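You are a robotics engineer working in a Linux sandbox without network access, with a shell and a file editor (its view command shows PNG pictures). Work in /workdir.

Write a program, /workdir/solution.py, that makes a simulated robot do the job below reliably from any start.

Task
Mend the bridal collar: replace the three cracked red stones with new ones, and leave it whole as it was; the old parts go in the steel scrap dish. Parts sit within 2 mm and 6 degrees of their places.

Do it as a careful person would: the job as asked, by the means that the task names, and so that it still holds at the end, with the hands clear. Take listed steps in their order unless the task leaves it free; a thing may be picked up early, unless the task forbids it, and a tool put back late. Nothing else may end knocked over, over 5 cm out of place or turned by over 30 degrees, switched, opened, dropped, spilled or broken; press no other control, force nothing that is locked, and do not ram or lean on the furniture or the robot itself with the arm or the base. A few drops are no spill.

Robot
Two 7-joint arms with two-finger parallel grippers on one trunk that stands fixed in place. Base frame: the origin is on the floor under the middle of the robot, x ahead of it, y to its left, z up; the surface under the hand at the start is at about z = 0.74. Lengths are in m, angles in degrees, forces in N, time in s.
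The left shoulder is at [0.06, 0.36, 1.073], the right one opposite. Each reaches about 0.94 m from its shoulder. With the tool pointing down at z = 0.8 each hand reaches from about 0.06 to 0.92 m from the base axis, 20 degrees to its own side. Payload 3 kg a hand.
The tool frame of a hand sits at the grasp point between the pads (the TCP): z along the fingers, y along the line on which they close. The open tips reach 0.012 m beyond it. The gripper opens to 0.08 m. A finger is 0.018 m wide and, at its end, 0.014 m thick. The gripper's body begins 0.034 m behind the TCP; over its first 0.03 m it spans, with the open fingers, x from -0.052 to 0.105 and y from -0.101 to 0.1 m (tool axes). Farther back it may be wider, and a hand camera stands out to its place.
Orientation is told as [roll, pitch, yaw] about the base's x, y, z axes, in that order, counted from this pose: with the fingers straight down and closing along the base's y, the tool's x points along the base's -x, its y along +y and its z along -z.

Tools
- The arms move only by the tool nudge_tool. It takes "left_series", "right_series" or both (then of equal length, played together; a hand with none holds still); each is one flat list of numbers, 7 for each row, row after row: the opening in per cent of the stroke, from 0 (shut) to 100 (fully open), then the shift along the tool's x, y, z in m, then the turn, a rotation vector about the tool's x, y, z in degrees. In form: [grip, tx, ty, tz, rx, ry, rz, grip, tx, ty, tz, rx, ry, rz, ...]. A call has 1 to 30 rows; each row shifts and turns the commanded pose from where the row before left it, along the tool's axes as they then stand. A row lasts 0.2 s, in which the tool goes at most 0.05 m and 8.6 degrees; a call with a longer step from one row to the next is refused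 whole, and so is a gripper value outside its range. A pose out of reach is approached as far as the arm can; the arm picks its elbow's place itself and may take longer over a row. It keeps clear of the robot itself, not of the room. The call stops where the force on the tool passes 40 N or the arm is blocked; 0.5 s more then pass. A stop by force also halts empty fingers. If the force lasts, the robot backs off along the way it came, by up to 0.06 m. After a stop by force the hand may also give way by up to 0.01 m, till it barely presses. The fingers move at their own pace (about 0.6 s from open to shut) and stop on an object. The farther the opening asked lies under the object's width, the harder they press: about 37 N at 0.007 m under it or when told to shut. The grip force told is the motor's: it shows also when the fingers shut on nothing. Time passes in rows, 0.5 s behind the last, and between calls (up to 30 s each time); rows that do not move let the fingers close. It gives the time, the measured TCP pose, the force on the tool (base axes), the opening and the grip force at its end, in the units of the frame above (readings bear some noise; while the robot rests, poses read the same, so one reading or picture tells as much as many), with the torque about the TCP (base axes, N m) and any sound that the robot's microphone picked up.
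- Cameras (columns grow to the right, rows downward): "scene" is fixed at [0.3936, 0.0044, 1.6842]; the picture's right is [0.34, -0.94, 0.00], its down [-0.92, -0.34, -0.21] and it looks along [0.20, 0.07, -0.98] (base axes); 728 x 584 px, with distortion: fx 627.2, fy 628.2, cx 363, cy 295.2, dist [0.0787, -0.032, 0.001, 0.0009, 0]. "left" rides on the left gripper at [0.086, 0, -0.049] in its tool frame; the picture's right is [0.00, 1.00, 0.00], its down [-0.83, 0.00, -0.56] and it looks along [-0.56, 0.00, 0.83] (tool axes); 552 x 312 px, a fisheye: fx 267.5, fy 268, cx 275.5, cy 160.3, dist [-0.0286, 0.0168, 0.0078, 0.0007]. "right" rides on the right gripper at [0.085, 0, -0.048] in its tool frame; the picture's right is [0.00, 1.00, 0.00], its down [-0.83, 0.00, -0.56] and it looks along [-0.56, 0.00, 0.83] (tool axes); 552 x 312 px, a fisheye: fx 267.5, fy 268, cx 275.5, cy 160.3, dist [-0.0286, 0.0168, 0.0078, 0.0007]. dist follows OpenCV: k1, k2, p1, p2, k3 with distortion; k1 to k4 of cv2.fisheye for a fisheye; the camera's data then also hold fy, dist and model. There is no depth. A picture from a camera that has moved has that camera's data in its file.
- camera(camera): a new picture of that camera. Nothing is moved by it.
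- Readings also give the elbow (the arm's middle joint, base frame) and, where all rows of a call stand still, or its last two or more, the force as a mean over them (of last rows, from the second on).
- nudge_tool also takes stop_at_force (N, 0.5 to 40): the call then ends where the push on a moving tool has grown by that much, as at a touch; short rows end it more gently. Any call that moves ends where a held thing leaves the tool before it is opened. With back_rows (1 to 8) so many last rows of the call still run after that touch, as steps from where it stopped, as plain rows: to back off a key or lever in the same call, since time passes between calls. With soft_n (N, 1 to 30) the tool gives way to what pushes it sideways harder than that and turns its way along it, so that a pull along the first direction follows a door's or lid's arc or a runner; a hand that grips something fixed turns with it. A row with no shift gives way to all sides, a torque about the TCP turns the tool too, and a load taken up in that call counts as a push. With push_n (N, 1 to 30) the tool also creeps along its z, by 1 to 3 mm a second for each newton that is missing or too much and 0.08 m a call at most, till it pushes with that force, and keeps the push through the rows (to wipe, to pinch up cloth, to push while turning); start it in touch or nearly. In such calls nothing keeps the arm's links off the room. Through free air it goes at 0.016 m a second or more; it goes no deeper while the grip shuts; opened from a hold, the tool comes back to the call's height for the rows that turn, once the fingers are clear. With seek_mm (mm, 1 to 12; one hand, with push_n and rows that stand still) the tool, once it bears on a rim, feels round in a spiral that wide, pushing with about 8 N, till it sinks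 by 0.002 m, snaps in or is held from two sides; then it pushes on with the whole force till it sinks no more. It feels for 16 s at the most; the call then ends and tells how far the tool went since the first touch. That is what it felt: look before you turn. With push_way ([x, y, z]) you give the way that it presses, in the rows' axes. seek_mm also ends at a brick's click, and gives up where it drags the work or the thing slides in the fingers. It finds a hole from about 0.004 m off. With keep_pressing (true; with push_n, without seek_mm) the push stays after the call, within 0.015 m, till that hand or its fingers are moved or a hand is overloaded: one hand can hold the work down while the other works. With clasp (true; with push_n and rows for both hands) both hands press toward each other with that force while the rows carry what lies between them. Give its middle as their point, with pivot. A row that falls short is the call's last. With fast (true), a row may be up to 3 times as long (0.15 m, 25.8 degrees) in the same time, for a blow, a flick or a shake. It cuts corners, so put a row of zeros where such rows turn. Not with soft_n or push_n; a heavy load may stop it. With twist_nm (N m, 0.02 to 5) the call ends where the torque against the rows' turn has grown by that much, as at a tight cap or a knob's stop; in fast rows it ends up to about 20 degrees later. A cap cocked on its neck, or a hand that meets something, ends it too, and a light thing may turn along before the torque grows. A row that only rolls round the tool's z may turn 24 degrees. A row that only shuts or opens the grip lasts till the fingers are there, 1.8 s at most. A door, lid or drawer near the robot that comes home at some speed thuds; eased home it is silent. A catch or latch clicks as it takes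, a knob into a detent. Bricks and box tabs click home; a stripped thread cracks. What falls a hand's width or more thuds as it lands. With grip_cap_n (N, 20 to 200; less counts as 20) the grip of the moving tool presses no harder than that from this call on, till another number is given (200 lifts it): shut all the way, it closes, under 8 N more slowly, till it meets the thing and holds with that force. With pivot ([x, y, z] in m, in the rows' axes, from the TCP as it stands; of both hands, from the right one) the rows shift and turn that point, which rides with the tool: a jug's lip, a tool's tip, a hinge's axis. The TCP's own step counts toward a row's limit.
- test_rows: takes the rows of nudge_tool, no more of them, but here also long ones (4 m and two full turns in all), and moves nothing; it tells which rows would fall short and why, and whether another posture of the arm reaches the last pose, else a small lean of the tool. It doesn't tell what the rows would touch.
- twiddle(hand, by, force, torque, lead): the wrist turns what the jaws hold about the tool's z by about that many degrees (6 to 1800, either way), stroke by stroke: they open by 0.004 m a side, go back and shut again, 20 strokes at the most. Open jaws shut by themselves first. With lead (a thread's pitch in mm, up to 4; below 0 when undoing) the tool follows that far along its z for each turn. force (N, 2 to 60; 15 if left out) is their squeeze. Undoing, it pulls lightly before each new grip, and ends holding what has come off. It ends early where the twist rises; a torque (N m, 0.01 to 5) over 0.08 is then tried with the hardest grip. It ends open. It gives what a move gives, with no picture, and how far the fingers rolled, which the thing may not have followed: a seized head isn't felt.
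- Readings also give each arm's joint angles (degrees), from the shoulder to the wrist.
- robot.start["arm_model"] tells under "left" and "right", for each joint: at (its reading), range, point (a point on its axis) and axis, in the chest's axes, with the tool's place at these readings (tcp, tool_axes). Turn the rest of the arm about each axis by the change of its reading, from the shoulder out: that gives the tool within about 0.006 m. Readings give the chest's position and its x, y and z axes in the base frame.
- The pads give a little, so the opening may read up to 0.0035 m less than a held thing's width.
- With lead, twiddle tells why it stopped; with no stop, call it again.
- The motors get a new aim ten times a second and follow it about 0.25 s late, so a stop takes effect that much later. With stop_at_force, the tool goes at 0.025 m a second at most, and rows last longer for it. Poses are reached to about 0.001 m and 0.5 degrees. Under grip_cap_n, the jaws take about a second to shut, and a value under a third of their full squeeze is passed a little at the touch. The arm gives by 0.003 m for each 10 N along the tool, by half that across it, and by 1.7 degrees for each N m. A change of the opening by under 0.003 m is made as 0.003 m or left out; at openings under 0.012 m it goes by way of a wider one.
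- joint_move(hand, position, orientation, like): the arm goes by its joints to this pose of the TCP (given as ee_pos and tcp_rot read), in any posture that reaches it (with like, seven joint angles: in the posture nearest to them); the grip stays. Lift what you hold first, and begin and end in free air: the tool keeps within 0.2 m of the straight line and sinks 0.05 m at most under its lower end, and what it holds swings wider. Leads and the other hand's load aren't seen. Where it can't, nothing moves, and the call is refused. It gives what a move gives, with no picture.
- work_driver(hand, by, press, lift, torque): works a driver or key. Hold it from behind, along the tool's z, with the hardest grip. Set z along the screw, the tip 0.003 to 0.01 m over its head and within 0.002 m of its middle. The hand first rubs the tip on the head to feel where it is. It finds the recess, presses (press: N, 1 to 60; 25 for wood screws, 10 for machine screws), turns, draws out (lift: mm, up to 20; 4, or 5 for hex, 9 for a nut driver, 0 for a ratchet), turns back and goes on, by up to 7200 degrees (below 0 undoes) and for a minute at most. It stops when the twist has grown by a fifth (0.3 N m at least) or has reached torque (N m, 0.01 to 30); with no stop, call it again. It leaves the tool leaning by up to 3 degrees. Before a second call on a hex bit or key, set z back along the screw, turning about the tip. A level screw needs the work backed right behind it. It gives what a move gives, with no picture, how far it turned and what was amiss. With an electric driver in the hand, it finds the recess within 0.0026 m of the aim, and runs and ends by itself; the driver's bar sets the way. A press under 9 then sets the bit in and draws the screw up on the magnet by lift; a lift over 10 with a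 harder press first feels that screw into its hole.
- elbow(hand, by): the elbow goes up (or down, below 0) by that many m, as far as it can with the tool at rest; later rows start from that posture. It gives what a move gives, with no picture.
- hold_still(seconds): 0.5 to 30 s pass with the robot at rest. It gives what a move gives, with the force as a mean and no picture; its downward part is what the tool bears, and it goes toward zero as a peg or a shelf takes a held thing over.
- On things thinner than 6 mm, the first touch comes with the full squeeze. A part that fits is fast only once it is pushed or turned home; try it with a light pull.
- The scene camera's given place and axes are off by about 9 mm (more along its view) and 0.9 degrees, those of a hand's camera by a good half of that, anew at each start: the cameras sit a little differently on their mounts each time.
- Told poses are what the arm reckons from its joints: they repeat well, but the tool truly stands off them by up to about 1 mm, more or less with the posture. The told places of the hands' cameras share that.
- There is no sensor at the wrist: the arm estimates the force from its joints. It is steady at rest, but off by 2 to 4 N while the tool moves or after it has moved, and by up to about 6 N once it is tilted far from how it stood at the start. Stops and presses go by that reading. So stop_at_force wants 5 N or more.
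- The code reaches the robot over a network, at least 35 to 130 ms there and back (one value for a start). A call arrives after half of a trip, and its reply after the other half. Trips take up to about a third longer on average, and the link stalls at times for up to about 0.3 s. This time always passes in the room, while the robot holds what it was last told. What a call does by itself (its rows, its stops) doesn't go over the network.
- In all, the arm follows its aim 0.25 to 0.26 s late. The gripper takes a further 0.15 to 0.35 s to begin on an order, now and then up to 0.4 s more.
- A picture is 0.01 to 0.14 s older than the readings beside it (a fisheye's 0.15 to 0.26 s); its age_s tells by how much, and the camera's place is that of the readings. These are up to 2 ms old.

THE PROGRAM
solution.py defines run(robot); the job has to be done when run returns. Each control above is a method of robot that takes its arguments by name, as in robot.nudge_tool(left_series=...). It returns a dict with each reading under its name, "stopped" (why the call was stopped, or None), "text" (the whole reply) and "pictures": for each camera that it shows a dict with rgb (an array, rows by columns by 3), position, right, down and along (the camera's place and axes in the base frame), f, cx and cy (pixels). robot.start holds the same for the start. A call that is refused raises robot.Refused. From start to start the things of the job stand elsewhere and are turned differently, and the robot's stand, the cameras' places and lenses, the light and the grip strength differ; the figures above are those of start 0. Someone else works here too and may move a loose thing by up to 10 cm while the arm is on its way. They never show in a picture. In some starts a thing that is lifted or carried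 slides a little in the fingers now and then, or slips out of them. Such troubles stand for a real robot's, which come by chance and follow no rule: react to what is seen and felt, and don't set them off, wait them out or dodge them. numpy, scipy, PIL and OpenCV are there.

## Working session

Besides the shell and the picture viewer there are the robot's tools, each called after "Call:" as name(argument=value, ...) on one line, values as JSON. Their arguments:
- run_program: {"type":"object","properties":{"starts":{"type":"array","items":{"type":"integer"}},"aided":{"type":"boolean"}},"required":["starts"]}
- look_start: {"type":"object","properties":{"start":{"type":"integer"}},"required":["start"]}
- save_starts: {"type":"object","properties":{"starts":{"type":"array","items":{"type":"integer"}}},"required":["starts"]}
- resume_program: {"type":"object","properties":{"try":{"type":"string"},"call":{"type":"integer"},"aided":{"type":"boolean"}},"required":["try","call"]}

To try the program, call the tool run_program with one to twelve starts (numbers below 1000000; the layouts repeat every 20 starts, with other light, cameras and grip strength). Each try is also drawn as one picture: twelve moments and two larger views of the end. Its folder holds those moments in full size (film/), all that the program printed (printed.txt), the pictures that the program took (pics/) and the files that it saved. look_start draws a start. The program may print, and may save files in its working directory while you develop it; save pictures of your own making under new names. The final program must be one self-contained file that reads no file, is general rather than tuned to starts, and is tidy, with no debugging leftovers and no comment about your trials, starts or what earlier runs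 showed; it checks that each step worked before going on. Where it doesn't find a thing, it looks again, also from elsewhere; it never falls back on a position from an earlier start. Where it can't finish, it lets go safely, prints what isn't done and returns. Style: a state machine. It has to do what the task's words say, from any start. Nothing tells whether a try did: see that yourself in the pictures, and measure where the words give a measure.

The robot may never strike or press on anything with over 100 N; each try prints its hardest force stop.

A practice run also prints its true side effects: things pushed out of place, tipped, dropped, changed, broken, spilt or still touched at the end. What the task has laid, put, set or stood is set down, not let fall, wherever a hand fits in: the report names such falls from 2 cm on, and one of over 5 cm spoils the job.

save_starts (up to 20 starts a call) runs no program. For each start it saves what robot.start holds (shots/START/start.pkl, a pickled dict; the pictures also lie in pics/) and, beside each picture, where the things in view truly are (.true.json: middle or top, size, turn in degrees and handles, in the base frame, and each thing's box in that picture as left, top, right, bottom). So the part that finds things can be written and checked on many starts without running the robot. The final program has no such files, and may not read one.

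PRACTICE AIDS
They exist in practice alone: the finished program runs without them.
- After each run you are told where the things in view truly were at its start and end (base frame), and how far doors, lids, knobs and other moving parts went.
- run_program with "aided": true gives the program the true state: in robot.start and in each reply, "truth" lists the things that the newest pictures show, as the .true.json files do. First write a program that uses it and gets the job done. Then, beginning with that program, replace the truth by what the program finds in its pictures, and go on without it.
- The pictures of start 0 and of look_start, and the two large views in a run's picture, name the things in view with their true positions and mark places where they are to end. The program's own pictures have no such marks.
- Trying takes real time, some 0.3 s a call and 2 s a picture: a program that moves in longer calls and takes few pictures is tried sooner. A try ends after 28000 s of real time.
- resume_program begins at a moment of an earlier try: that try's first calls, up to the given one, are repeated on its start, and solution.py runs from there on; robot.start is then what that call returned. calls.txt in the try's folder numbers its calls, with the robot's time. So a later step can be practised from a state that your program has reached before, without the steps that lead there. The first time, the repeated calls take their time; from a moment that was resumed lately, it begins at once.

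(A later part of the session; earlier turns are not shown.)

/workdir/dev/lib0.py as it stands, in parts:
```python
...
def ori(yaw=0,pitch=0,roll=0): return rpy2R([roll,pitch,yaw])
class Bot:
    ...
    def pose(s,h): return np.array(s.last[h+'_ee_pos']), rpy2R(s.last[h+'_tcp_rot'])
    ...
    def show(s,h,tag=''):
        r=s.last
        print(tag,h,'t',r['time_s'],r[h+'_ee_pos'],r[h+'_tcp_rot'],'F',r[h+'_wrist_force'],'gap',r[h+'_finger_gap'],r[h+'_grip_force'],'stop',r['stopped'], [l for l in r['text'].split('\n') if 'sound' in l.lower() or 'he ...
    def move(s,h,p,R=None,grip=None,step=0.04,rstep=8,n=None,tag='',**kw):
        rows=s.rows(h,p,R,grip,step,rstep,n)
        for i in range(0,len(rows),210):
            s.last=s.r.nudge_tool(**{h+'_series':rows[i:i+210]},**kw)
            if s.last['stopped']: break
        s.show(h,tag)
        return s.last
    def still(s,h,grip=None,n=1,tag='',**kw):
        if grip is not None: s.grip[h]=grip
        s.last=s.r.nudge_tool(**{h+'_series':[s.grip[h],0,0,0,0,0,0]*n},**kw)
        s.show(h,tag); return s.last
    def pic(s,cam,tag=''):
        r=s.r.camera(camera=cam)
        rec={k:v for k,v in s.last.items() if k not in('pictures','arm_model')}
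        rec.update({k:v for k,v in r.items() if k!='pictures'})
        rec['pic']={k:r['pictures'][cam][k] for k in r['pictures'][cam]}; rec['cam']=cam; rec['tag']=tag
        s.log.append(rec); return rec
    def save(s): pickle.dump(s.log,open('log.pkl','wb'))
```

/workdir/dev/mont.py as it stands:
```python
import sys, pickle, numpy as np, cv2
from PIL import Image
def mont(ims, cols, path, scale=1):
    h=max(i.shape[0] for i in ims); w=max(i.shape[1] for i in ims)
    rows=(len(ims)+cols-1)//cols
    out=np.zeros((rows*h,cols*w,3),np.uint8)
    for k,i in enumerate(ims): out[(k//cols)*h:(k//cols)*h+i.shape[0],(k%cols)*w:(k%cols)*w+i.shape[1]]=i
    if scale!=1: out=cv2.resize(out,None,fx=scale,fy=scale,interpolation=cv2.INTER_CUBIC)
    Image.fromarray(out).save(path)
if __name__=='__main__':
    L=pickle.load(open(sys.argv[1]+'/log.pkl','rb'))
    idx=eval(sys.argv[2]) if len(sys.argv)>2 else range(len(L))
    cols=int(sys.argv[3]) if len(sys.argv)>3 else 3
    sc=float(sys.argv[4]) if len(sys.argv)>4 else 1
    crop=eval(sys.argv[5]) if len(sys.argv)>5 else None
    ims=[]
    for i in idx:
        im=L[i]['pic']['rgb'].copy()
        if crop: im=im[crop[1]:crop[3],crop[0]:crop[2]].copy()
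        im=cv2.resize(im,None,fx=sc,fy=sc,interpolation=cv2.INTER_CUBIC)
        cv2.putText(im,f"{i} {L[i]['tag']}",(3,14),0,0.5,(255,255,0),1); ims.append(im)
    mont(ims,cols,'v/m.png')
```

View /workdir/v/m.png

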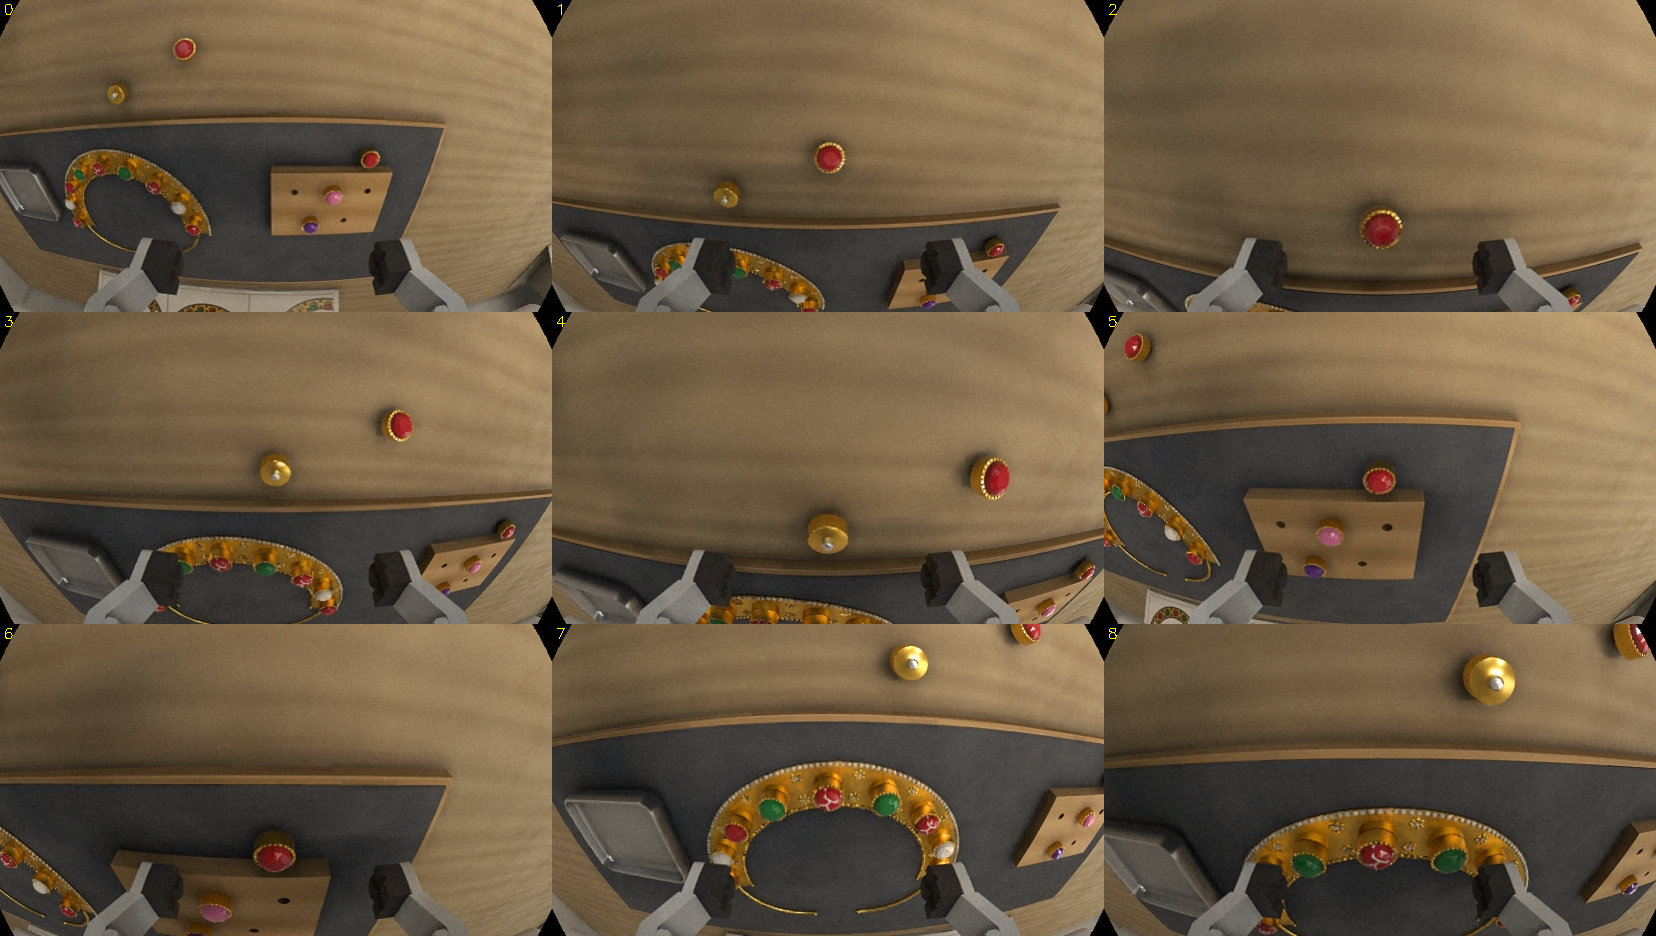

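```bash
cd /workdir; cat > dev/e2.py <<'EOF'
def look(b,h,target,dist,yaw,elev,tag=''):
    # camera looks at target from given elevation
    pitch=-(90-elev-34.2)
    R=ori(yaw,pitch)
    al=R@np.array([-0.56,0,0.83]); al/=np.linalg.norm(al)
    c=np.array(target)-dist*al
    p=c-R@np.array([0.086,0,-0.049])
    b.move(h,p,R); b.r.hold_still(seconds=0.5); return b.pic(h,tag)
def run(robot):
    b=Bot(robot)
    b.move('right',[0.5,-0.3,1.0],ori())
    b.move('left',[0.45,0.15,0.90],ori())
    for t in [(0.494,0.13,0.748),(0.525,0.059,0.748),(0.588,0.286,0.757),(0.598,0.019,0.76)]:
        look(b,'left',t,0.085,0,35)
        look(b,'left',t,0.085,-50,35)
        look(b,'left',t,0.085,0,89)
        p,R=b.pose('left'); b.move('left',p+[0,0,0.05])
    b.save()
EOF
cat dev/lib0.py dev/e2.py > solution.py
python3 -c "
exec(open('dev/lib0.py').read())
import numpy as np
for elev in (35,89):
    pitch=-(90-elev-34.2); R=ori(0,pitch); al=R@np.array([-0.56,0,0.83]); c=-0.085*al; p=c-R@np.array([0.086,0,-0.049]); print(pitch,c,p)
"
```

```text
-20.799999999999997 [-0.0695505  -0.          0.04904886] [ 0.02824475 -0.          0.0337816 ]
33.2 [-0.0011994  -0.          0.08509773] [ 0.04393174 -0.         -0.00299416]
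```

```bash
cd /workdir; sed -i "s/look(b,'left',t,0.085,0,89)/look(b,'left',t,0.125,0,89)/" dev/e2.py; cat dev/lib0.py dev/e2.py > solution.py
```

```text
(no output)
```

Call:
run_program(starts=[7], aided=true)

```text
start 7: the program ran to its end; ended at 46 s after 42 calls; force stops 0; side effects: none; picture: runs/003_start7/film.png
truly, at the start (base frame, m): bridal collar middle [0.667, 0.022, 0.752], turned -87.0 degrees; red stone middle [0.678, 0.111, 0.76], turned -87.0 degrees; white stone middle [0.646, 0.102, 0.76], turned -87.0 degrees; red stone middle [0.494, 0.13, 0.748], turned -148.0 degrees; green stone middle [0.603, 0.052, 0.76], turned -87.0 degrees; red stone middle [0.588, 0.286, 0.757], turned -16.0 degrees; green stone middle [0.606, -0.014, 0.76], turned -87.0 degrees; red stone middle [0.626, -0.041, 0.76], turned -87.0 degrees; white stone middle [0.655, -0.059, 0.76], turned -87.0 degrees; red stone middle [0.525, 0.059, 0.748], turned 98.0 degrees; cracked red stone middle [0.619, 0.081, 0.76], turned -87.0 degrees; cracked red stone middle [0.598, 0.019, 0.76], turned -87.0 degrees; cracked red stone middle [0.688, -0.064, 0.76], turned -87.0 degrees; dish top [0.645, -0.155, 0.753], turned -90.0 degrees; steel scrap dish middle [0.645, -0.155, 0.758], turned -90.0 degrees; pink stone middle [0.625, 0.255, 0.765], turned 90.0 degrees
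truly, at the end (base frame, m): bridal collar middle [0.667, 0.022, 0.752], turned -87.0 degrees; red stone middle [0.678, 0.111, 0.76], turned -87.0 degrees; white stone middle [0.646, 0.102, 0.76], turned -87.0 degrees; red stone middle [0.494, 0.13, 0.748], turned -148.0 degrees; green stone middle [0.603, 0.052, 0.76], turned -87.0 degrees; red stone middle [0.588, 0.286, 0.757], turned -16.0 degrees; green stone middle [0.606, -0.014, 0.76], turned -87.0 degrees; red stone middle [0.626, -0.041, 0.76], turned -87.0 degrees; white stone middle [0.655, -0.059, 0.76], turned -87.0 degrees; red stone middle [0.525, 0.059, 0.748], turned 98.0 degrees; cracked red stone middle [0.619, 0.081, 0.76], turned -87.0 degrees; cracked red stone middle [0.598, 0.019, 0.76], turned -87.0 degrees; cracked red stone middle [0.688, -0.064, 0.76], turned -87.0 degrees; dish top [0.645, -0.155, 0.753], turned -90.0 degrees; grey work board middle [0.685, 0.05, 0.744], turned -90.0 degrees; steel scrap dish middle [0.645, -0.155, 0.758], turned -90.0 degrees
 right t 1.4 [0.4999, -0.3007, 1.0003] [0.2, 0.1, 0.1] F [-0.6, 1.0, 0.7] gap 0.08 0.0 stop None []
 left t 2.9 [0.4505, 0.1495, 0.9001] [0.1, -0.1, 0.1] F [-0.3, -1.0, 1.1] gap 0.08 0.1 stop None []
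 left t 4.3 [0.5221, 0.1316, 0.7823] [-0.5, -20.7, 0.2] F [0.3, -1.2, 1.1] gap 0.08 0.1 stop None []
 left t 7.6 [0.5125, 0.1064, 0.7805] [0.1, -20.6, -50.1] F [-0.7, -0.4, -0.3] gap 0.08 0.0 stop None []
 left t 11.2 [0.5374, 0.1304, 0.7855] [-0.1, 33.0, 0.1] F [-1.8, 0.5, -0.7] gap 0.08 0.1 stop None []
 left t 13.2 [0.5379, 0.1308, 0.8349] [0.4, 33.1, 0.2] F [-1.3, 0.4, -0.2] gap 0.08 0.1 stop None []
 left t 15.2 [0.5536, 0.0589, 0.7827] [-0.4, -20.8, 0.1] F [-0.5, 0.4, 1.5] gap 0.08 0.1 stop None []
 left t 18.4 [0.5433, 0.0363, 0.781] [0.2, -20.5, -50.2] F [0.3, -0.9, 1.0] gap 0.08 0.0 stop None []
 left t 22.0 [0.5671, 0.0594, 0.7852] [-0.2, 33.2, 0.4] F [-2.1, 0.6, -0.3] gap 0.08 0.1 stop None []
 left t 24.1 [0.5672, 0.0599, 0.8342] [-0.2, 33.0, 0.2] F [-0.9, 0.5, -1.9] gap 0.08 0.0 stop None []
 left t 26.0 [0.6166, 0.2856, 0.7912] [-0.4, -20.4, 0.2] F [-0.8, -1.3, 1.2] gap 0.08 0.1 stop None []
 left t 29.1 [0.6063, 0.264, 0.7901] [0.7, -20.6, -50.5] F [-0.1, -0.5, 0.4] gap 0.08 0.0 stop None []
 left t 32.7 [0.6307, 0.2863, 0.7942] [-0.2, 33.4, 0.0] F [-1.2, -0.3, -0.4] gap 0.08 0.0 stop None []
 left t 34.8 [0.6313, 0.2865, 0.8444] [-0.2, 33.2, -0.1] F [-0.3, 0.8, -0.6] gap 0.08 0.0 stop None []
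 left t 36.8 [0.6265, 0.0183, 0.794] [-0.1, -20.5, 0.0] F [-0.8, -0.4, 0.7] gap 0.08 0.0 stop None []
 left t 39.8 [0.6162, -0.0028, 0.7933] [0.2, -20.8, -50.0] F [-1.7, -0.8, 0.7] gap 0.08 0.1 stop None []
 left t 43.5 [0.6421, 0.0205, 0.7969] [-0.2, 33.3, 0.2] F [-1.5, -0.1, -0.5] gap 0.08 0.1 stop None []
 left t 45.5 [0.6411, 0.0196, 0.8472] [-0.2, 33.2, 0.1] F [-0.3, -0.2, -1.2] gap 0.08 0.0 stop None []
```

```bash
cd /workdir; python3 dev/mont.py runs/003_start7 "[0,3,6,9,1,4,7,10,2,5,8,11]" 4 3.5 "(220,105,330,215)"
```

```text
(no output)
```

View /workdir/v/m.png

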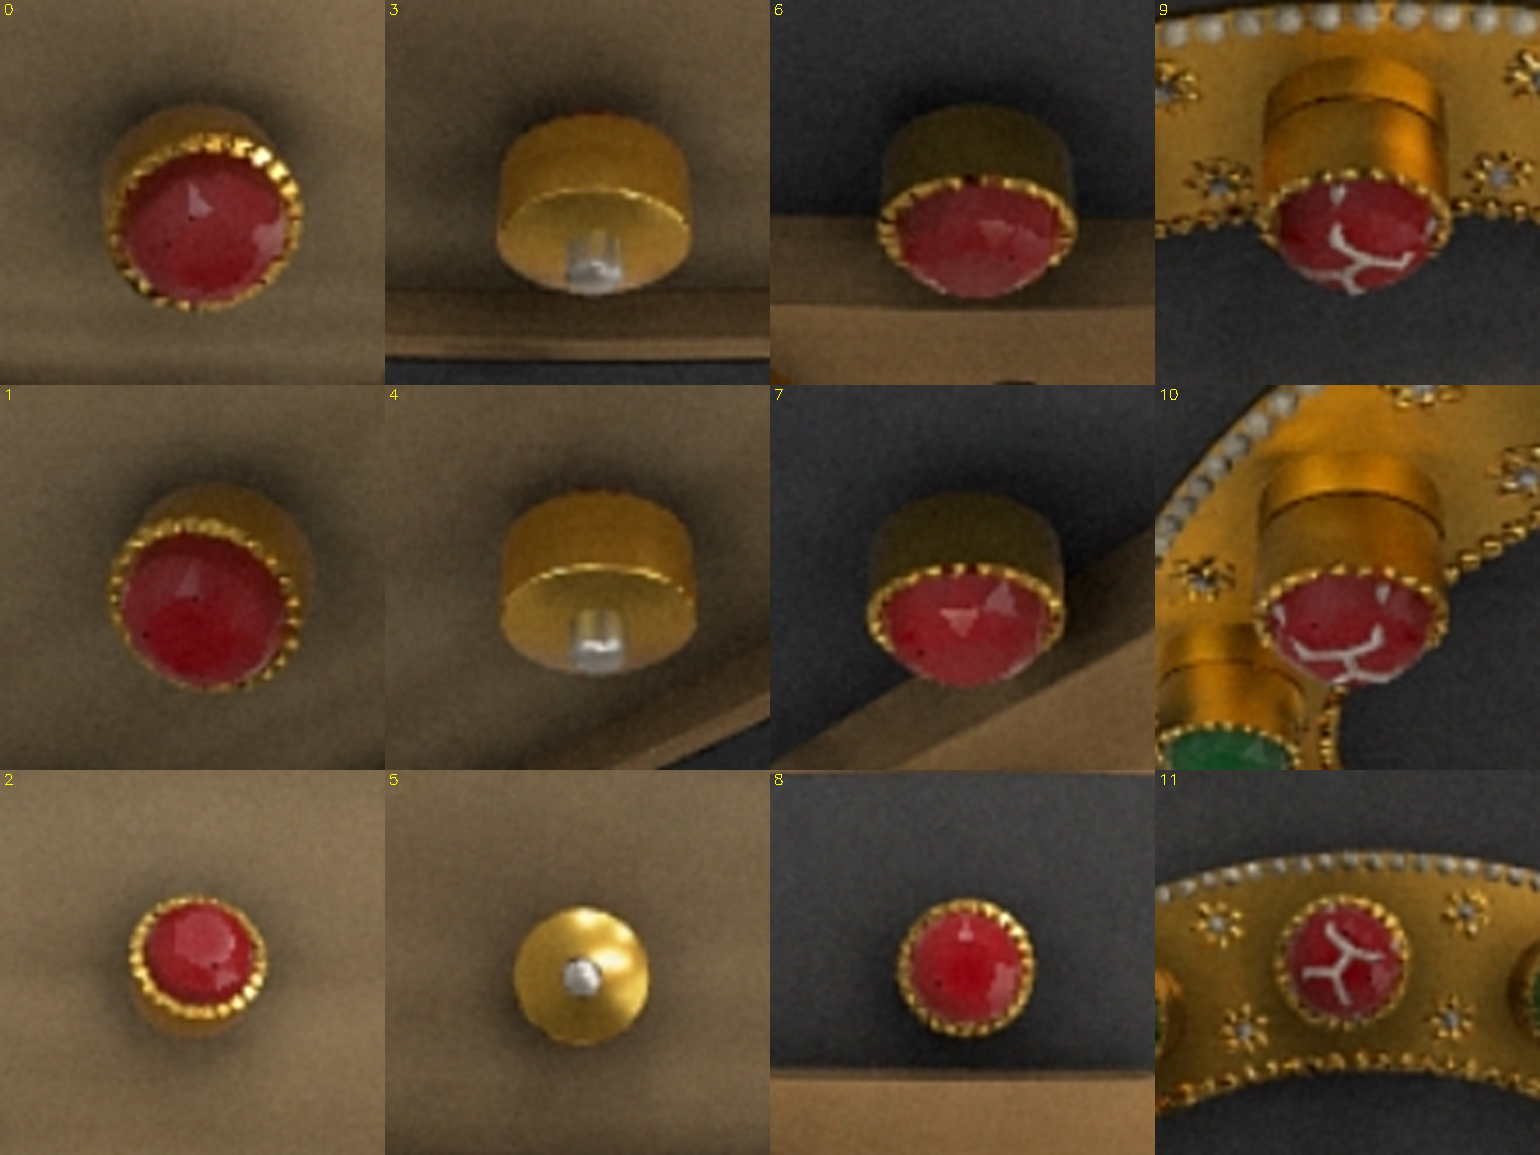

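```bash
cd /workdir; cat > dev/e3.py <<'EOF'
def tr(b,names=('bridal collar','cracked red stone')):
    r=b.r.camera(camera='scene')
    for t in r['truth']:
        if t['name'] in names: print('   ',t['name'],t['centre'],t['yaw'],t['tilt'])
def run(robot):
    b=Bot(robot)
    b.move('right',[0.62,-0.13,0.80],ori(90,-20))
    t=np.array([0.598,0.019,0.768])
    b.move('left',t+[0,0.06,0.09],ori(-87),grip=40)
    b.move('left',t+[0,0,0.03],ori(-87),grip=40)
    b.move('left',t,ori(-87),step=0.01)
    b.move('left',t,ori(-87),step=0.01)
    b.pic('left','open'); b.pic('right','open')
    b.still('left',0,n=1)
    b.pic('left','shut'); b.pic('right','shut')
    for i in range(6):
        b.last=robot.nudge_tool(left_series=[0,0,0,-0.002,0,0,0]*1); b.show('left')
        tr(b)
    b.pic('left','up'); b.pic('right','up'); b.pic('scene')
    b.save()
EOF
cat dev/lib0.py dev/e3.py > solution.py
```

```text
(no output)
```

Call:
run_program(starts=[7], aided=true)

```text
start 7: the program ran to its end; ended at 15 s after 25 calls; force stops 0; side effects: nc worn4 is still touched; picture: runs/004_start7/film.png
truly, at the start (base frame, m): bridal collar middle [0.667, 0.022, 0.752], turned -87.0 degrees; red stone middle [0.678, 0.111, 0.76], turned -87.0 degrees; white stone middle [0.646, 0.102, 0.76], turned -87.0 degrees; red stone middle [0.494, 0.13, 0.748], turned -148.0 degrees; green stone middle [0.603, 0.052, 0.76], turned -87.0 degrees; red stone middle [0.588, 0.286, 0.757], turned -16.0 degrees; green stone middle [0.606, -0.014, 0.76], turned -87.0 degrees; red stone middle [0.626, -0.041, 0.76], turned -87.0 degrees; white stone middle [0.655, -0.059, 0.76], turned -87.0 degrees; red stone middle [0.525, 0.059, 0.748], turned 98.0 degrees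; cracked red stone middle [0.619, 0.081, 0.76], turned -87.0 degrees; cracked red stone middle [0.598, 0.019, 0.76], turned -87.0 degrees; cracked red stone middle [0.688, -0.064, 0.76], turned -87.0 degrees; dish top [0.645, -0.155, 0.753], turned -90.0 degrees; steel scrap dish middle [0.645, -0.155, 0.758], turned -90.0 degrees; pink stone middle [0.625, 0.255, 0.765], turned 90.0 degrees
truly, at the end (base frame, m): bridal collar middle [0.667, 0.022, 0.752], turned -87.0 degrees; red stone middle [0.678, 0.111, 0.76], turned -87.0 degrees; white stone middle [0.646, 0.102, 0.76], turned -87.0 degrees; red stone middle [0.494, 0.13, 0.748], turned -148.0 degrees; green stone middle [0.603, 0.052, 0.76], turned -87.0 degrees; red stone middle [0.588, 0.286, 0.757], turned -16.0 degrees; green stone middle [0.606, -0.014, 0.76], turned -87.0 degrees; red stone middle [0.626, -0.041, 0.76], turned -87.0 degrees; white stone middle [0.655, -0.058, 0.76], turned -87.0 degrees; red stone middle [0.525, 0.059, 0.748], turned 98.0 degrees; cracked red stone middle [0.62, 0.081, 0.76], turned -87.0 degrees; cracked red stone middle [0.598, 0.019, 0.772], turned -87.0 degrees; cracked red stone middle [0.688, -0.064, 0.76], turned -87.0 degrees; dish top [0.645, -0.155, 0.753], turned -90.0 degrees; steel scrap dish middle [0.645, -0.155, 0.758], turned -90.0 degrees; grey work board middle [0.685, 0.05, 0.744], turned -90.0 degrees
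 right t 3.0 [0.6202, -0.1301, 0.7997] [-0.1, -20.3, 90.0] F [-1.5, -2.4, 3.0] gap 0.08 0.0 stop None []
 left t 5.9 [0.5983, 0.0789, 0.857] [-0.2, 0.0, -87.2] F [-0.7, -0.4, 0.6] gap 0.0316 0.1 stop None []
 left t 7.0 [0.5986, 0.0192, 0.7982] [0.0, 0.3, -87.0] F [-0.7, 0.1, 0.7] gap 0.0316 0.1 stop None []
 left t 8.4 [0.5973, 0.018, 0.7687] [0.1, -0.2, -86.9] F [-1.1, -0.4, 1.0] gap 0.0316 0.0 stop None []
 left t 9.1 [0.5978, 0.0194, 0.7675] [0.2, -0.2, -86.9] F [0.0, 0.3, 1.4] gap 0.0316 0.1 stop None []
 left t 10.4 [0.5976, 0.0193, 0.7675] [0.1, -0.2, -86.9] F [-0.5, 0.5, 1.6] gap 0.0168 39.6 stop None []
 left t 11.2 [0.5978, 0.0196, 0.769] [0.1, -0.2, -86.9] F [-0.2, 0.9, -0.8] gap 0.0168 40.7 stop None ['heard: pop']
    bridal collar [0.666, 0.023, 0.752] -87.0 0
    cracked red stone [0.619, 0.081, 0.761] -87.0 0
    cracked red stone [0.598, 0.019, 0.761] -87.0 0
    cracked red stone [0.687, -0.064, 0.76] -87.0 0
 left t 12.1 [0.5977, 0.0194, 0.7716] [0.1, -0.3, -86.9] F [-0.1, 0.9, 0.0] gap 0.0168 39.9 stop None []
    bridal collar [0.667, 0.022, 0.752] -87.0 0
    cracked red stone [0.62, 0.081, 0.759] -87.0 0
    cracked red stone [0.598, 0.019, 0.764] -87.0 0
    cracked red stone [0.688, -0.064, 0.759] -87.0 0
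 left t 12.9 [0.5977, 0.0193, 0.7731] [0.2, -0.3, -86.9] F [-0.7, 0.1, 0.2] gap 0.0166 39.6 stop None []
    bridal collar [0.667, 0.022, 0.752] -87.0 0
    cracked red stone [0.62, 0.081, 0.76] -87.0 0
    cracked red stone [0.598, 0.019, 0.765] -87.0 0
    cracked red stone [0.688, -0.064, 0.76] -87.0 0
 left t 13.7 [0.5977, 0.0196, 0.7753] [0.2, -0.2, -86.9] F [-0.7, -0.6, 0.2] gap 0.0166 40.4 stop None []
    bridal collar [0.667, 0.022, 0.752] -87.0 0
    cracked red stone [0.62, 0.081, 0.76] -87.0 0
    cracked red stone [0.598, 0.019, 0.767] -87.0 0
    cracked red stone [0.688, -0.064, 0.76] -87.0 0
 left t 14.5 [0.5978, 0.0196, 0.7777] [0.2, -0.3, -86.9] F [0.0, -0.6, -0.3] gap 0.0166 40.4 stop None []
    bridal collar [0.667, 0.022, 0.752] -87.0 0
    cracked red stone [0.62, 0.081, 0.76] -87.0 0
    cracked red stone [0.598, 0.019, 0.77] -87.0 0
    cracked red stone [0.688, -0.064, 0.76] -87.0 0
 left t 15.3 [0.5977, 0.0197, 0.7797] [0.2, -0.3, -86.9] F [-0.4, -0.8, 0.1] gap 0.0166 39.7 stop None []
    bridal collar [0.667, 0.022, 0.752] -87.0 0
    cracked red stone [0.62, 0.081, 0.76] -87.0 0
    cracked red stone [0.598, 0.019, 0.772] -87.0 0
    cracked red stone [0.688, -0.064, 0.76] -87.0 0
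```

```bash
cd /workdir; python3 dev/mont.py runs/004_start7 "[0,1,2,3,4,5]" 2 1.4
```

```text
(no output)
```

View /workdir/v/m.png

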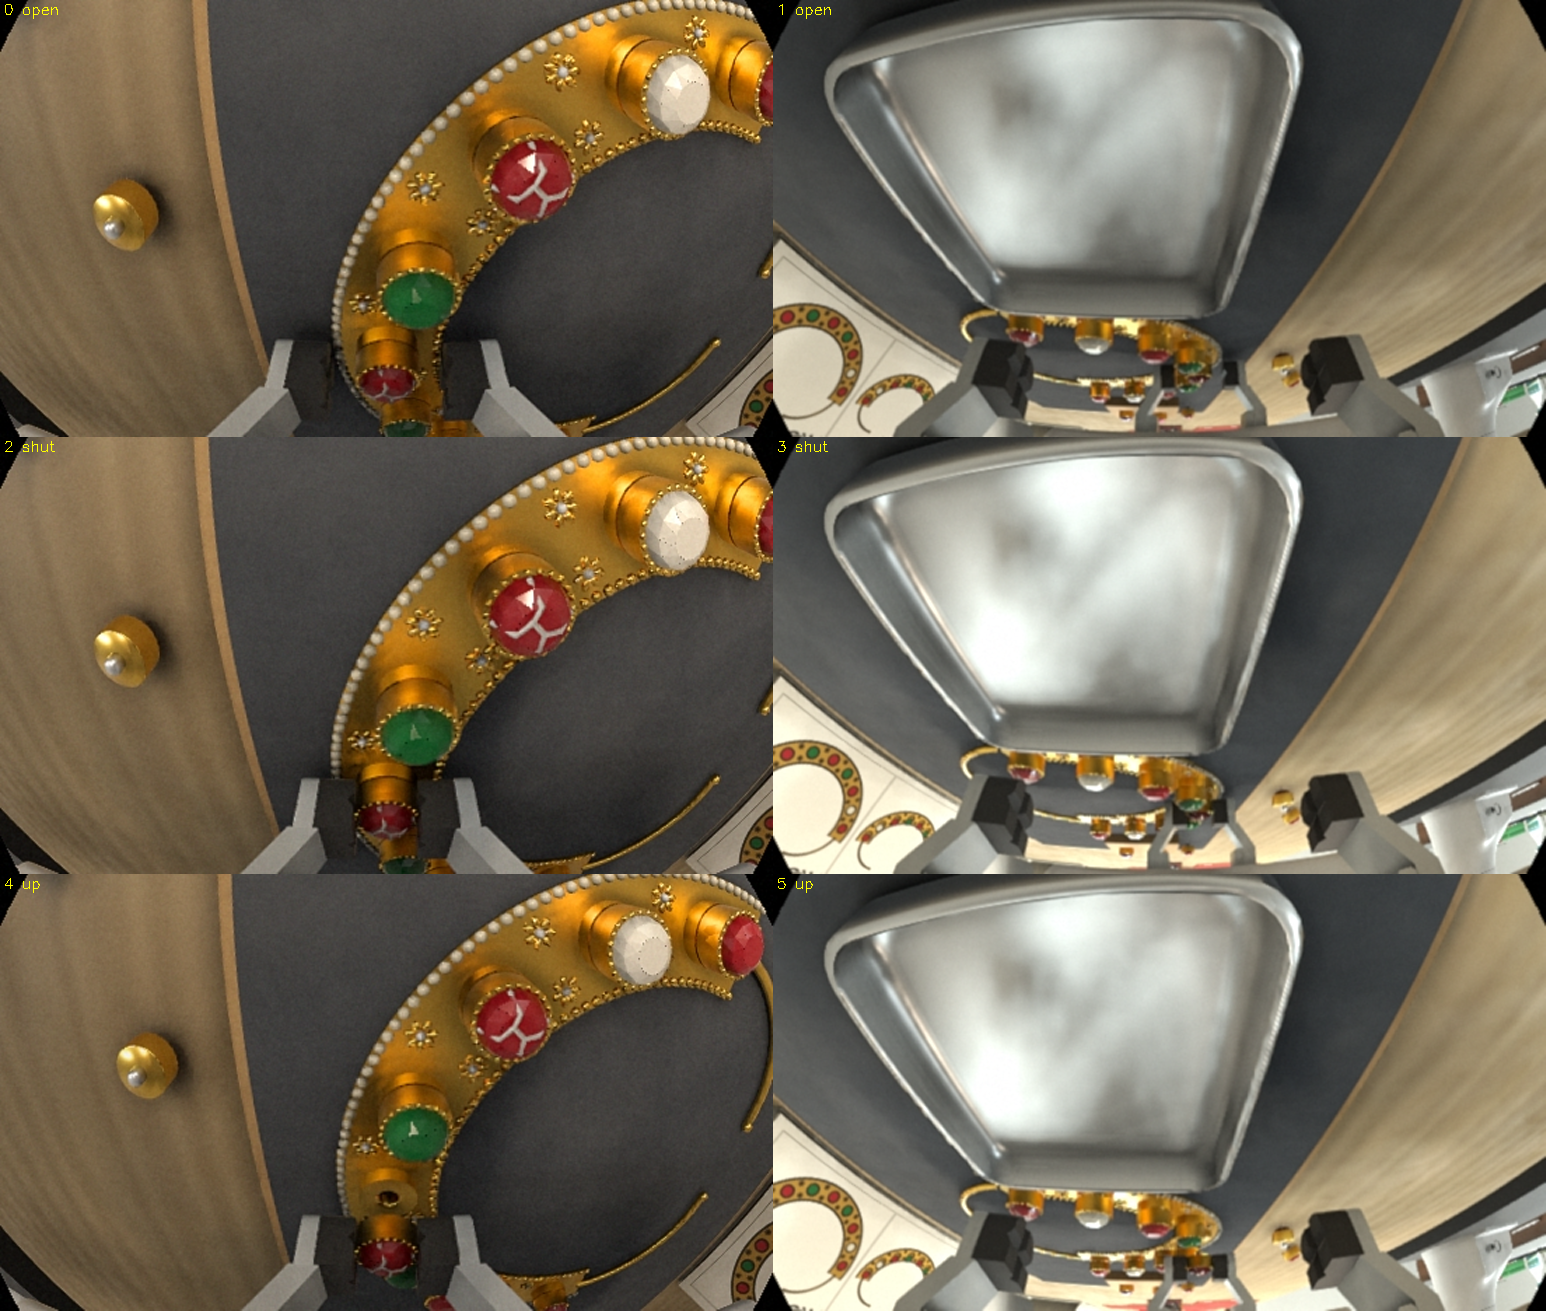

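```bash
cd /workdir; cat > dev/e4.py <<'EOF'
def tr(b,names=('bridal collar',),near=None):
    r=b.r.camera(camera='left')
    out=[]
    for t in r['truth']:
        if t['name'] in names or (near is not None and 'centre' in t and np.linalg.norm(np.array(t['centre'])[:2]-near[:2])<0.015): out.append((t['name'][:5],t['centre'],t['yaw'],t['tilt']))
    print('    ',out)
def nud(b,rows,tag='',**kw):
    b.last=b.r.nudge_tool(left_series=[float(x) for x in rows],**kw); b.show('left',tag)
def run(robot):
    b=Bot(robot)
    t=np.array([0.598,0.019,0.768])
    R=ori(-87)
    b.move('left',t+[0,0.06,0.09],R,grip=40)
    b.move('left',t+[0,0,0.01],R,grip=40)
    for i in range(2): b.still('left',tag='zero')
    b.last=robot.hold_still(seconds=1); b.show('left','hold')
    for i in range(3): b.move('left',t+[0,0,0.01],R,tag='corr')
    b.move('left',t,R,step=0.005)
    b.still('left',0,n=1)
    p0,_=b.pose('left')
    nud(b,[0,0,0,-0.002,0,0,0]*5,'pull'); tr(b,near=t)
    b.move('left',p0+[0,0,0.007],R)
    for i in range(9):
        nud(b,[0,0,0,0.001,0,0,0]+[0,0,0,0,0,0,0]*2,'push')
    print(b.last['text'])
    tr(b,near=t)
    for off in (0.001,0.002,0.003):
        nud(b,[0,0,0,-0.002,0,0,0]*5,'pull'); tr(b,near=t)
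        b.move('left',p0+[0,off,0.007],R)
        b.move('left',p0+[0,off,0.007],R)
        nud(b,[0,0,0,0.001,0,0,0]*10,'push %g'%off,stop_at_force=20); tr(b,near=t)
    b.save()
EOF
cat dev/lib0.py dev/e4.py > solution.py
```

```text
(no output)
```

Call:
run_program(starts=[7], aided=true)

```text
start 7: the program ran to its end; ended at 41 s after 41 calls; force stops 0; side effects: nc worn4 is still touched; picture: runs/005_start7/film.png
truly, at the start (base frame, m): bridal collar middle [0.667, 0.022, 0.752], turned -87.0 degrees; red stone middle [0.678, 0.111, 0.76], turned -87.0 degrees; white stone middle [0.646, 0.102, 0.76], turned -87.0 degrees; red stone middle [0.494, 0.13, 0.748], turned -148.0 degrees; green stone middle [0.603, 0.052, 0.76], turned -87.0 degrees; red stone middle [0.588, 0.286, 0.757], turned -16.0 degrees; green stone middle [0.606, -0.014, 0.76], turned -87.0 degrees; red stone middle [0.626, -0.041, 0.76], turned -87.0 degrees; white stone middle [0.655, -0.059, 0.76], turned -87.0 degrees; red stone middle [0.525, 0.059, 0.748], turned 98.0 degrees; cracked red stone middle [0.619, 0.081, 0.76], turned -87.0 degrees; cracked red stone middle [0.598, 0.019, 0.76], turned -87.0 degrees; cracked red stone middle [0.688, -0.064, 0.76], turned -87.0 degrees; dish top [0.645, -0.155, 0.753], turned -90.0 degrees; steel scrap dish middle [0.645, -0.155, 0.758], turned -90.0 degrees; pink stone middle [0.625, 0.255, 0.765], turned 90.0 degrees
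truly, at the end (base frame, m): bridal collar middle [0.667, 0.024, 0.752], turned -88.0 degrees; red stone middle [0.68, 0.113, 0.76], turned -88.0 degrees; white stone middle [0.648, 0.104, 0.76], turned -88.0 degrees; red stone middle [0.494, 0.13, 0.748], turned -148.0 degrees; green stone middle [0.604, 0.055, 0.76], turned -88.0 degrees; red stone middle [0.588, 0.286, 0.757], turned -16.0 degrees; green stone middle [0.606, -0.011, 0.76], turned -88.0 degrees; red stone middle [0.626, -0.038, 0.76], turned -88.0 degrees; white stone middle [0.654, -0.056, 0.76], turned -88.0 degrees; red stone middle [0.525, 0.059, 0.748], turned 98.0 degrees; cracked red stone middle [0.621, 0.084, 0.76], turned -88.0 degrees; cracked red stone middle [0.599, 0.022, 0.761], turned -86.0 degrees; cracked red stone middle [0.687, -0.063, 0.76], turned -88.0 degrees; dish top [0.645, -0.155, 0.753], turned -90.0 degrees; grey work board middle [0.685, 0.05, 0.744], turned -90.0 degrees; steel scrap dish middle [0.645, -0.155, 0.758], turned -90.0 degrees
lbow: [0.3111, 0.248, 1.2501]
right_ee_pos: [0.4888, -0.166, 0.9832]
right_tcp_rot: [0.0, 0.1, 0.1]
right_wrist_force: [-0.9, 0.2, 0.7]
right_mean force: [-0.82, 0.22, 0.77]
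right_wrist_torque: [-0.13, -0.2, -0.01]
right_finger_gap: 0.08
right_grip_force: 0.0
right_joint angles: [18.9, -6.1, 5.4, 139.8, 0.8, 46.4, 23.7]
right_elbow: [0.103, -0.3371, 1.3961]
left joints allow a turn about the tool's z of: [190.0, -160.0]
chest position: [-0.0001, 0.0, 1.0729]
chest axes: [[1.0, 0.0, 0.0001], [0.0, 1.0, 0.0], [-0.0001, 0.0, 1.0]]
     [('brida', [0.668, 0.022, 0.752], -87.0, 0), ('crack', [0.599, 0.019, 0.761], -86.0, 0)]
pull left t 25.4 [0.5983, 0.0194, 0.7766] [-0.2, 0.3, -86.8] F [-1.0, -0.3, -0.5] gap 0.0166 40.1 stop None []
     [('brida', [0.668, 0.022, 0.752], -87.0, 0), ('crack', [0.598, 0.019, 0.768], -86.0, 1)]
 left t 26.2 [0.5994, 0.0196, 0.7757] [0.0, -0.2, -87.3] F [-0.6, -1.4, 1.0] gap 0.0166 40.0 stop None []
 left t 27.0 [0.5987, 0.0196, 0.7755] [0.5, 0.0, -86.8] F [-0.2, -0.6, 1.1] gap 0.0166 40.1 stop None []
push 0.001 left t 29.5 [0.5989, 0.0193, 0.7696] [0.6, -0.1, -86.8] F [-1.9, -1.3, 9.2] gap 0.0166 39.7 stop None []
     [('brida', [0.667, 0.023, 0.752], -87.0, 0), ('crack', [0.599, 0.019, 0.761], -86.0, 1)]
pull left t 31.1 [0.5981, 0.0201, 0.7752] [0.5, 0.0, -86.8] F [0.5, -0.7, -0.9] gap 0.0166 40.3 stop None []
     [('brida', [0.667, 0.023, 0.752], -87.0, 0), ('crack', [0.598, 0.02, 0.766], -86.0, 0)]
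 left t 31.9 [0.5988, 0.0213, 0.7755] [-0.5, 0.2, -86.8] F [-0.7, -1.1, -0.4] gap 0.0166 39.8 stop None []
 left t 32.8 [0.5989, 0.0202, 0.7752] [0.2, -0.1, -87.4] F [-0.7, -0.8, 0.3] gap 0.0166 40.1 stop None []
push 0.002 left t 35.3 [0.5992, 0.0195, 0.7696] [0.3, -0.2, -87.4] F [-2.5, 0.0, 8.7] gap 0.0166 40.0 stop None []
     [('brida', [0.667, 0.023, 0.752], -87.0, 0), ('crack', [0.599, 0.02, 0.761], -87.0, 0)]
pull left t 36.9 [0.5985, 0.0206, 0.7752] [0.2, -0.1, -87.3] F [0.1, 0.0, -0.2] gap 0.0166 39.8 stop None []
     [('brida', [0.667, 0.023, 0.752], -87.0, 0), ('crack', [0.598, 0.021, 0.766], -87.0, 0)]
 left t 37.7 [0.5988, 0.0223, 0.7752] [0.2, -0.1, -86.8] F [0.1, 0.3, -1.4] gap 0.0166 40.1 stop None []
 left t 38.5 [0.5988, 0.0221, 0.7753] [0.2, -0.1, -86.8] F [0.1, 0.3, -1.4] gap 0.0166 40.5 stop None []
push 0.003 left t 41.0 [0.5994, 0.0219, 0.7695] [0.2, -0.1, -86.8] F [-4.8, 2.6, 10.5] gap 0.0166 40.4 stop None []
     [('brida', [0.667, 0.024, 0.752], -88.0, 0), ('crack', [0.599, 0.022, 0.761], -86.0, 0)]
```

```bash
cd /workdir; grep -v -E "^(left_|right_|chest|time_s)" runs/005_start7/printed.txt | head -24 | cut -c1-200
```

```text
 left t 2.8 [0.598, 0.0789, 0.8588] [-0.3, 0.1, -87.1] F [-0.7, -0.4, 1.6] gap 0.0316 0.0 stop None []
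 left t 3.9 [0.5988, 0.0183, 0.778] [0.4, 0.1, -86.8] F [-0.4, -1.2, 0.6] gap 0.0316 0.1 stop None []
zero left t 4.7 [0.5986, 0.0187, 0.7778] [0.5, 0.0, -86.8] F [0.2, -2.1, 1.0] gap 0.0316 0.0 stop None []
zero left t 5.4 [0.5986, 0.0187, 0.7778] [0.5, 0.0, -86.8] F [0.3, -2.0, 1.0] gap 0.0316 0.1 stop None []
hold left t 7.0 [0.5986, 0.0187, 0.7778] [0.5, 0.0, -86.8] F [0.2, -2.0, 1.1] gap 0.0316 0.1 stop None []
corr left t 7.7 [0.5987, 0.0187, 0.7778] [0.0, -0.2, -87.3] F [0.0, -0.4, 0.4] gap 0.0316 0.1 stop None []
corr left t 8.5 [0.5974, 0.0193, 0.7788] [0.0, -0.2, -86.8] F [-0.6, -0.3, 0.8] gap 0.0316 0.0 stop None []
corr left t 9.2 [0.5979, 0.0194, 0.7771] [-0.2, 0.3, -86.8] F [0.2, 0.4, 0.4] gap 0.0316 0.0 stop None []
 left t 10.2 [0.5986, 0.0189, 0.7684] [0.0, -0.2, -87.3] F [0.3, -0.5, 1.8] gap 0.0316 0.0 stop None []
 left t 11.1 [0.5987, 0.019, 0.7684] [0.0, -0.2, -87.3] F [0.5, -0.5, 1.7] gap 0.0166 40.3 stop None []
pull left t 12.7 [0.5983, 0.0188, 0.7781] [0.0, -0.2, -87.3] F [-0.4, 0.3, 1.0] gap 0.0166 40.3 stop None ['heard: pop']
     [('brida', [0.667, 0.022, 0.752], -87.0, 0), ('crack', [0.598, 0.019, 0.769], -87.0, 0)]
 left t 13.5 [0.5981, 0.0187, 0.776] [-0.2, 0.3, -86.8] F [-0.7, -0.4, 1.4] gap 0.0166 39.8 stop None []
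push left t 14.6 [0.5991, 0.0194, 0.7751] [-0.2, 0.3, -86.8] F [-0.7, -0.1, 1.6] gap 0.0166 39.8 stop None []
push left t 15.8 [0.5991, 0.0192, 0.7739] [-0.2, 0.3, -86.8] F [-0.9, 0.8, 1.9] gap 0.0166 40.3 stop None []
push left t 16.9 [0.5991, 0.0192, 0.773] [-0.2, 0.3, -86.8] F [-1.0, 0.3, 2.2] gap 0.0166 40.0 stop None []
push left t 18.1 [0.5991, 0.019, 0.772] [-0.2, 0.3, -86.8] F [-0.3, -0.6, 1.8] gap 0.0166 39.9 stop None []
push left t 19.2 [0.5989, 0.0192, 0.7711] [-0.2, 0.3, -86.8] F [-0.6, -0.2, 2.5] gap 0.0166 39.6 stop None []
push left t 20.4 [0.5991, 0.0191, 0.7698] [-0.2, 0.3, -86.8] F [-0.3, -0.7, 2.8] gap 0.0166 39.7 stop None []
push left t 21.5 [0.5992, 0.019, 0.7696] [-0.1, 0.2, -86.8] F [0.2, -0.4, 4.8] gap 0.0166 39.8 stop None []
push left t 22.7 [0.5994, 0.0188, 0.7695] [-0.1, 0.2, -86.8] F [-0.5, -0.1, 7.3] gap 0.0166 40.4 stop None []
push left t 23.8 [0.5994, 0.0186, 0.7695] [0.0, 0.2, -86.8] F [0.0, 1.1, 9.2] gap 0.0166 39.6 stop None []
left joints allow a turn about the tool's z of: [190.0, -160.0]
     [('brida', [0.668, 0.022, 0.752], -87.0, 0), ('crack', [0.599, 0.019, 0.761], -86.0, 0)]
```

```bash
cd /workdir; cat > dev/e4.py <<'EOF'
def tr(b,names=('bridal collar',),near=None):
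    r=b.r.camera(camera='left')
    out=[]
    for t in r['truth']:
        if t['name'] in names or (near is not None and 'centre' in t and np.linalg.norm(np.array(t['centre'])[:2]-near[:2])<0.015): out.append((t['name'][:5],t['centre'],t['yaw'],t['tilt']))
    print('    ',out); return out
def nud(b,rows,tag='',**kw):
    b.last=b.r.nudge_tool(left_series=[float(x) for x in rows],**kw); b.show('left',tag)
def run(robot):
    b=Bot(robot)
    t=np.array([0.598,0.019,0.768])
    R=ori(-87)
    b.move('left',t+[0,0.06,0.09],R,grip=40)
    b.move('left',t+[0,0,0.01],R,grip=40)
    b.move('left',t,R,step=0.005)
    b.still('left',0,n=1)
    p0,_=b.pose('left')
    nud(b,[0,0,0,-0.002,0,0,0]*5,'pull'); tr(b,near=t)
    nud(b,[0,0,0,0.002,0,0,0]*5,'push')
    for i in range(8):
        nud(b,[0,0,0,0.001,0,0,0]+[0,0,0,0,0,0,0]*2,'push')
        if 'heard' in b.last['text']: break
    print({k:v for k,v in b.last.items() if 'left' not in k and 'right' not in k and k not in('text','truth')})
    tr(b,near=t)
    for off in ([0,0.002],[0,-0.003],[0.003,0],[0,0.004]):
        nud(b,[0,0,0,-0.002,0,0,0]*10,'pull'); o=tr(b,near=t)
        p0,_=b.pose('left')
        b.move('left',p0+[off[0],off[1],-0.003],R)
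        p0,_=b.pose('left')
        b.move('left',[p0[0],p0[1],0.7684-0.007],R,step=0.001,tag=str(off),stop_at_force=30); tr(b,near=t)
    b.save()
EOF
cat dev/lib0.py dev/e4.py > solution.py
```

```text
(no output)
```

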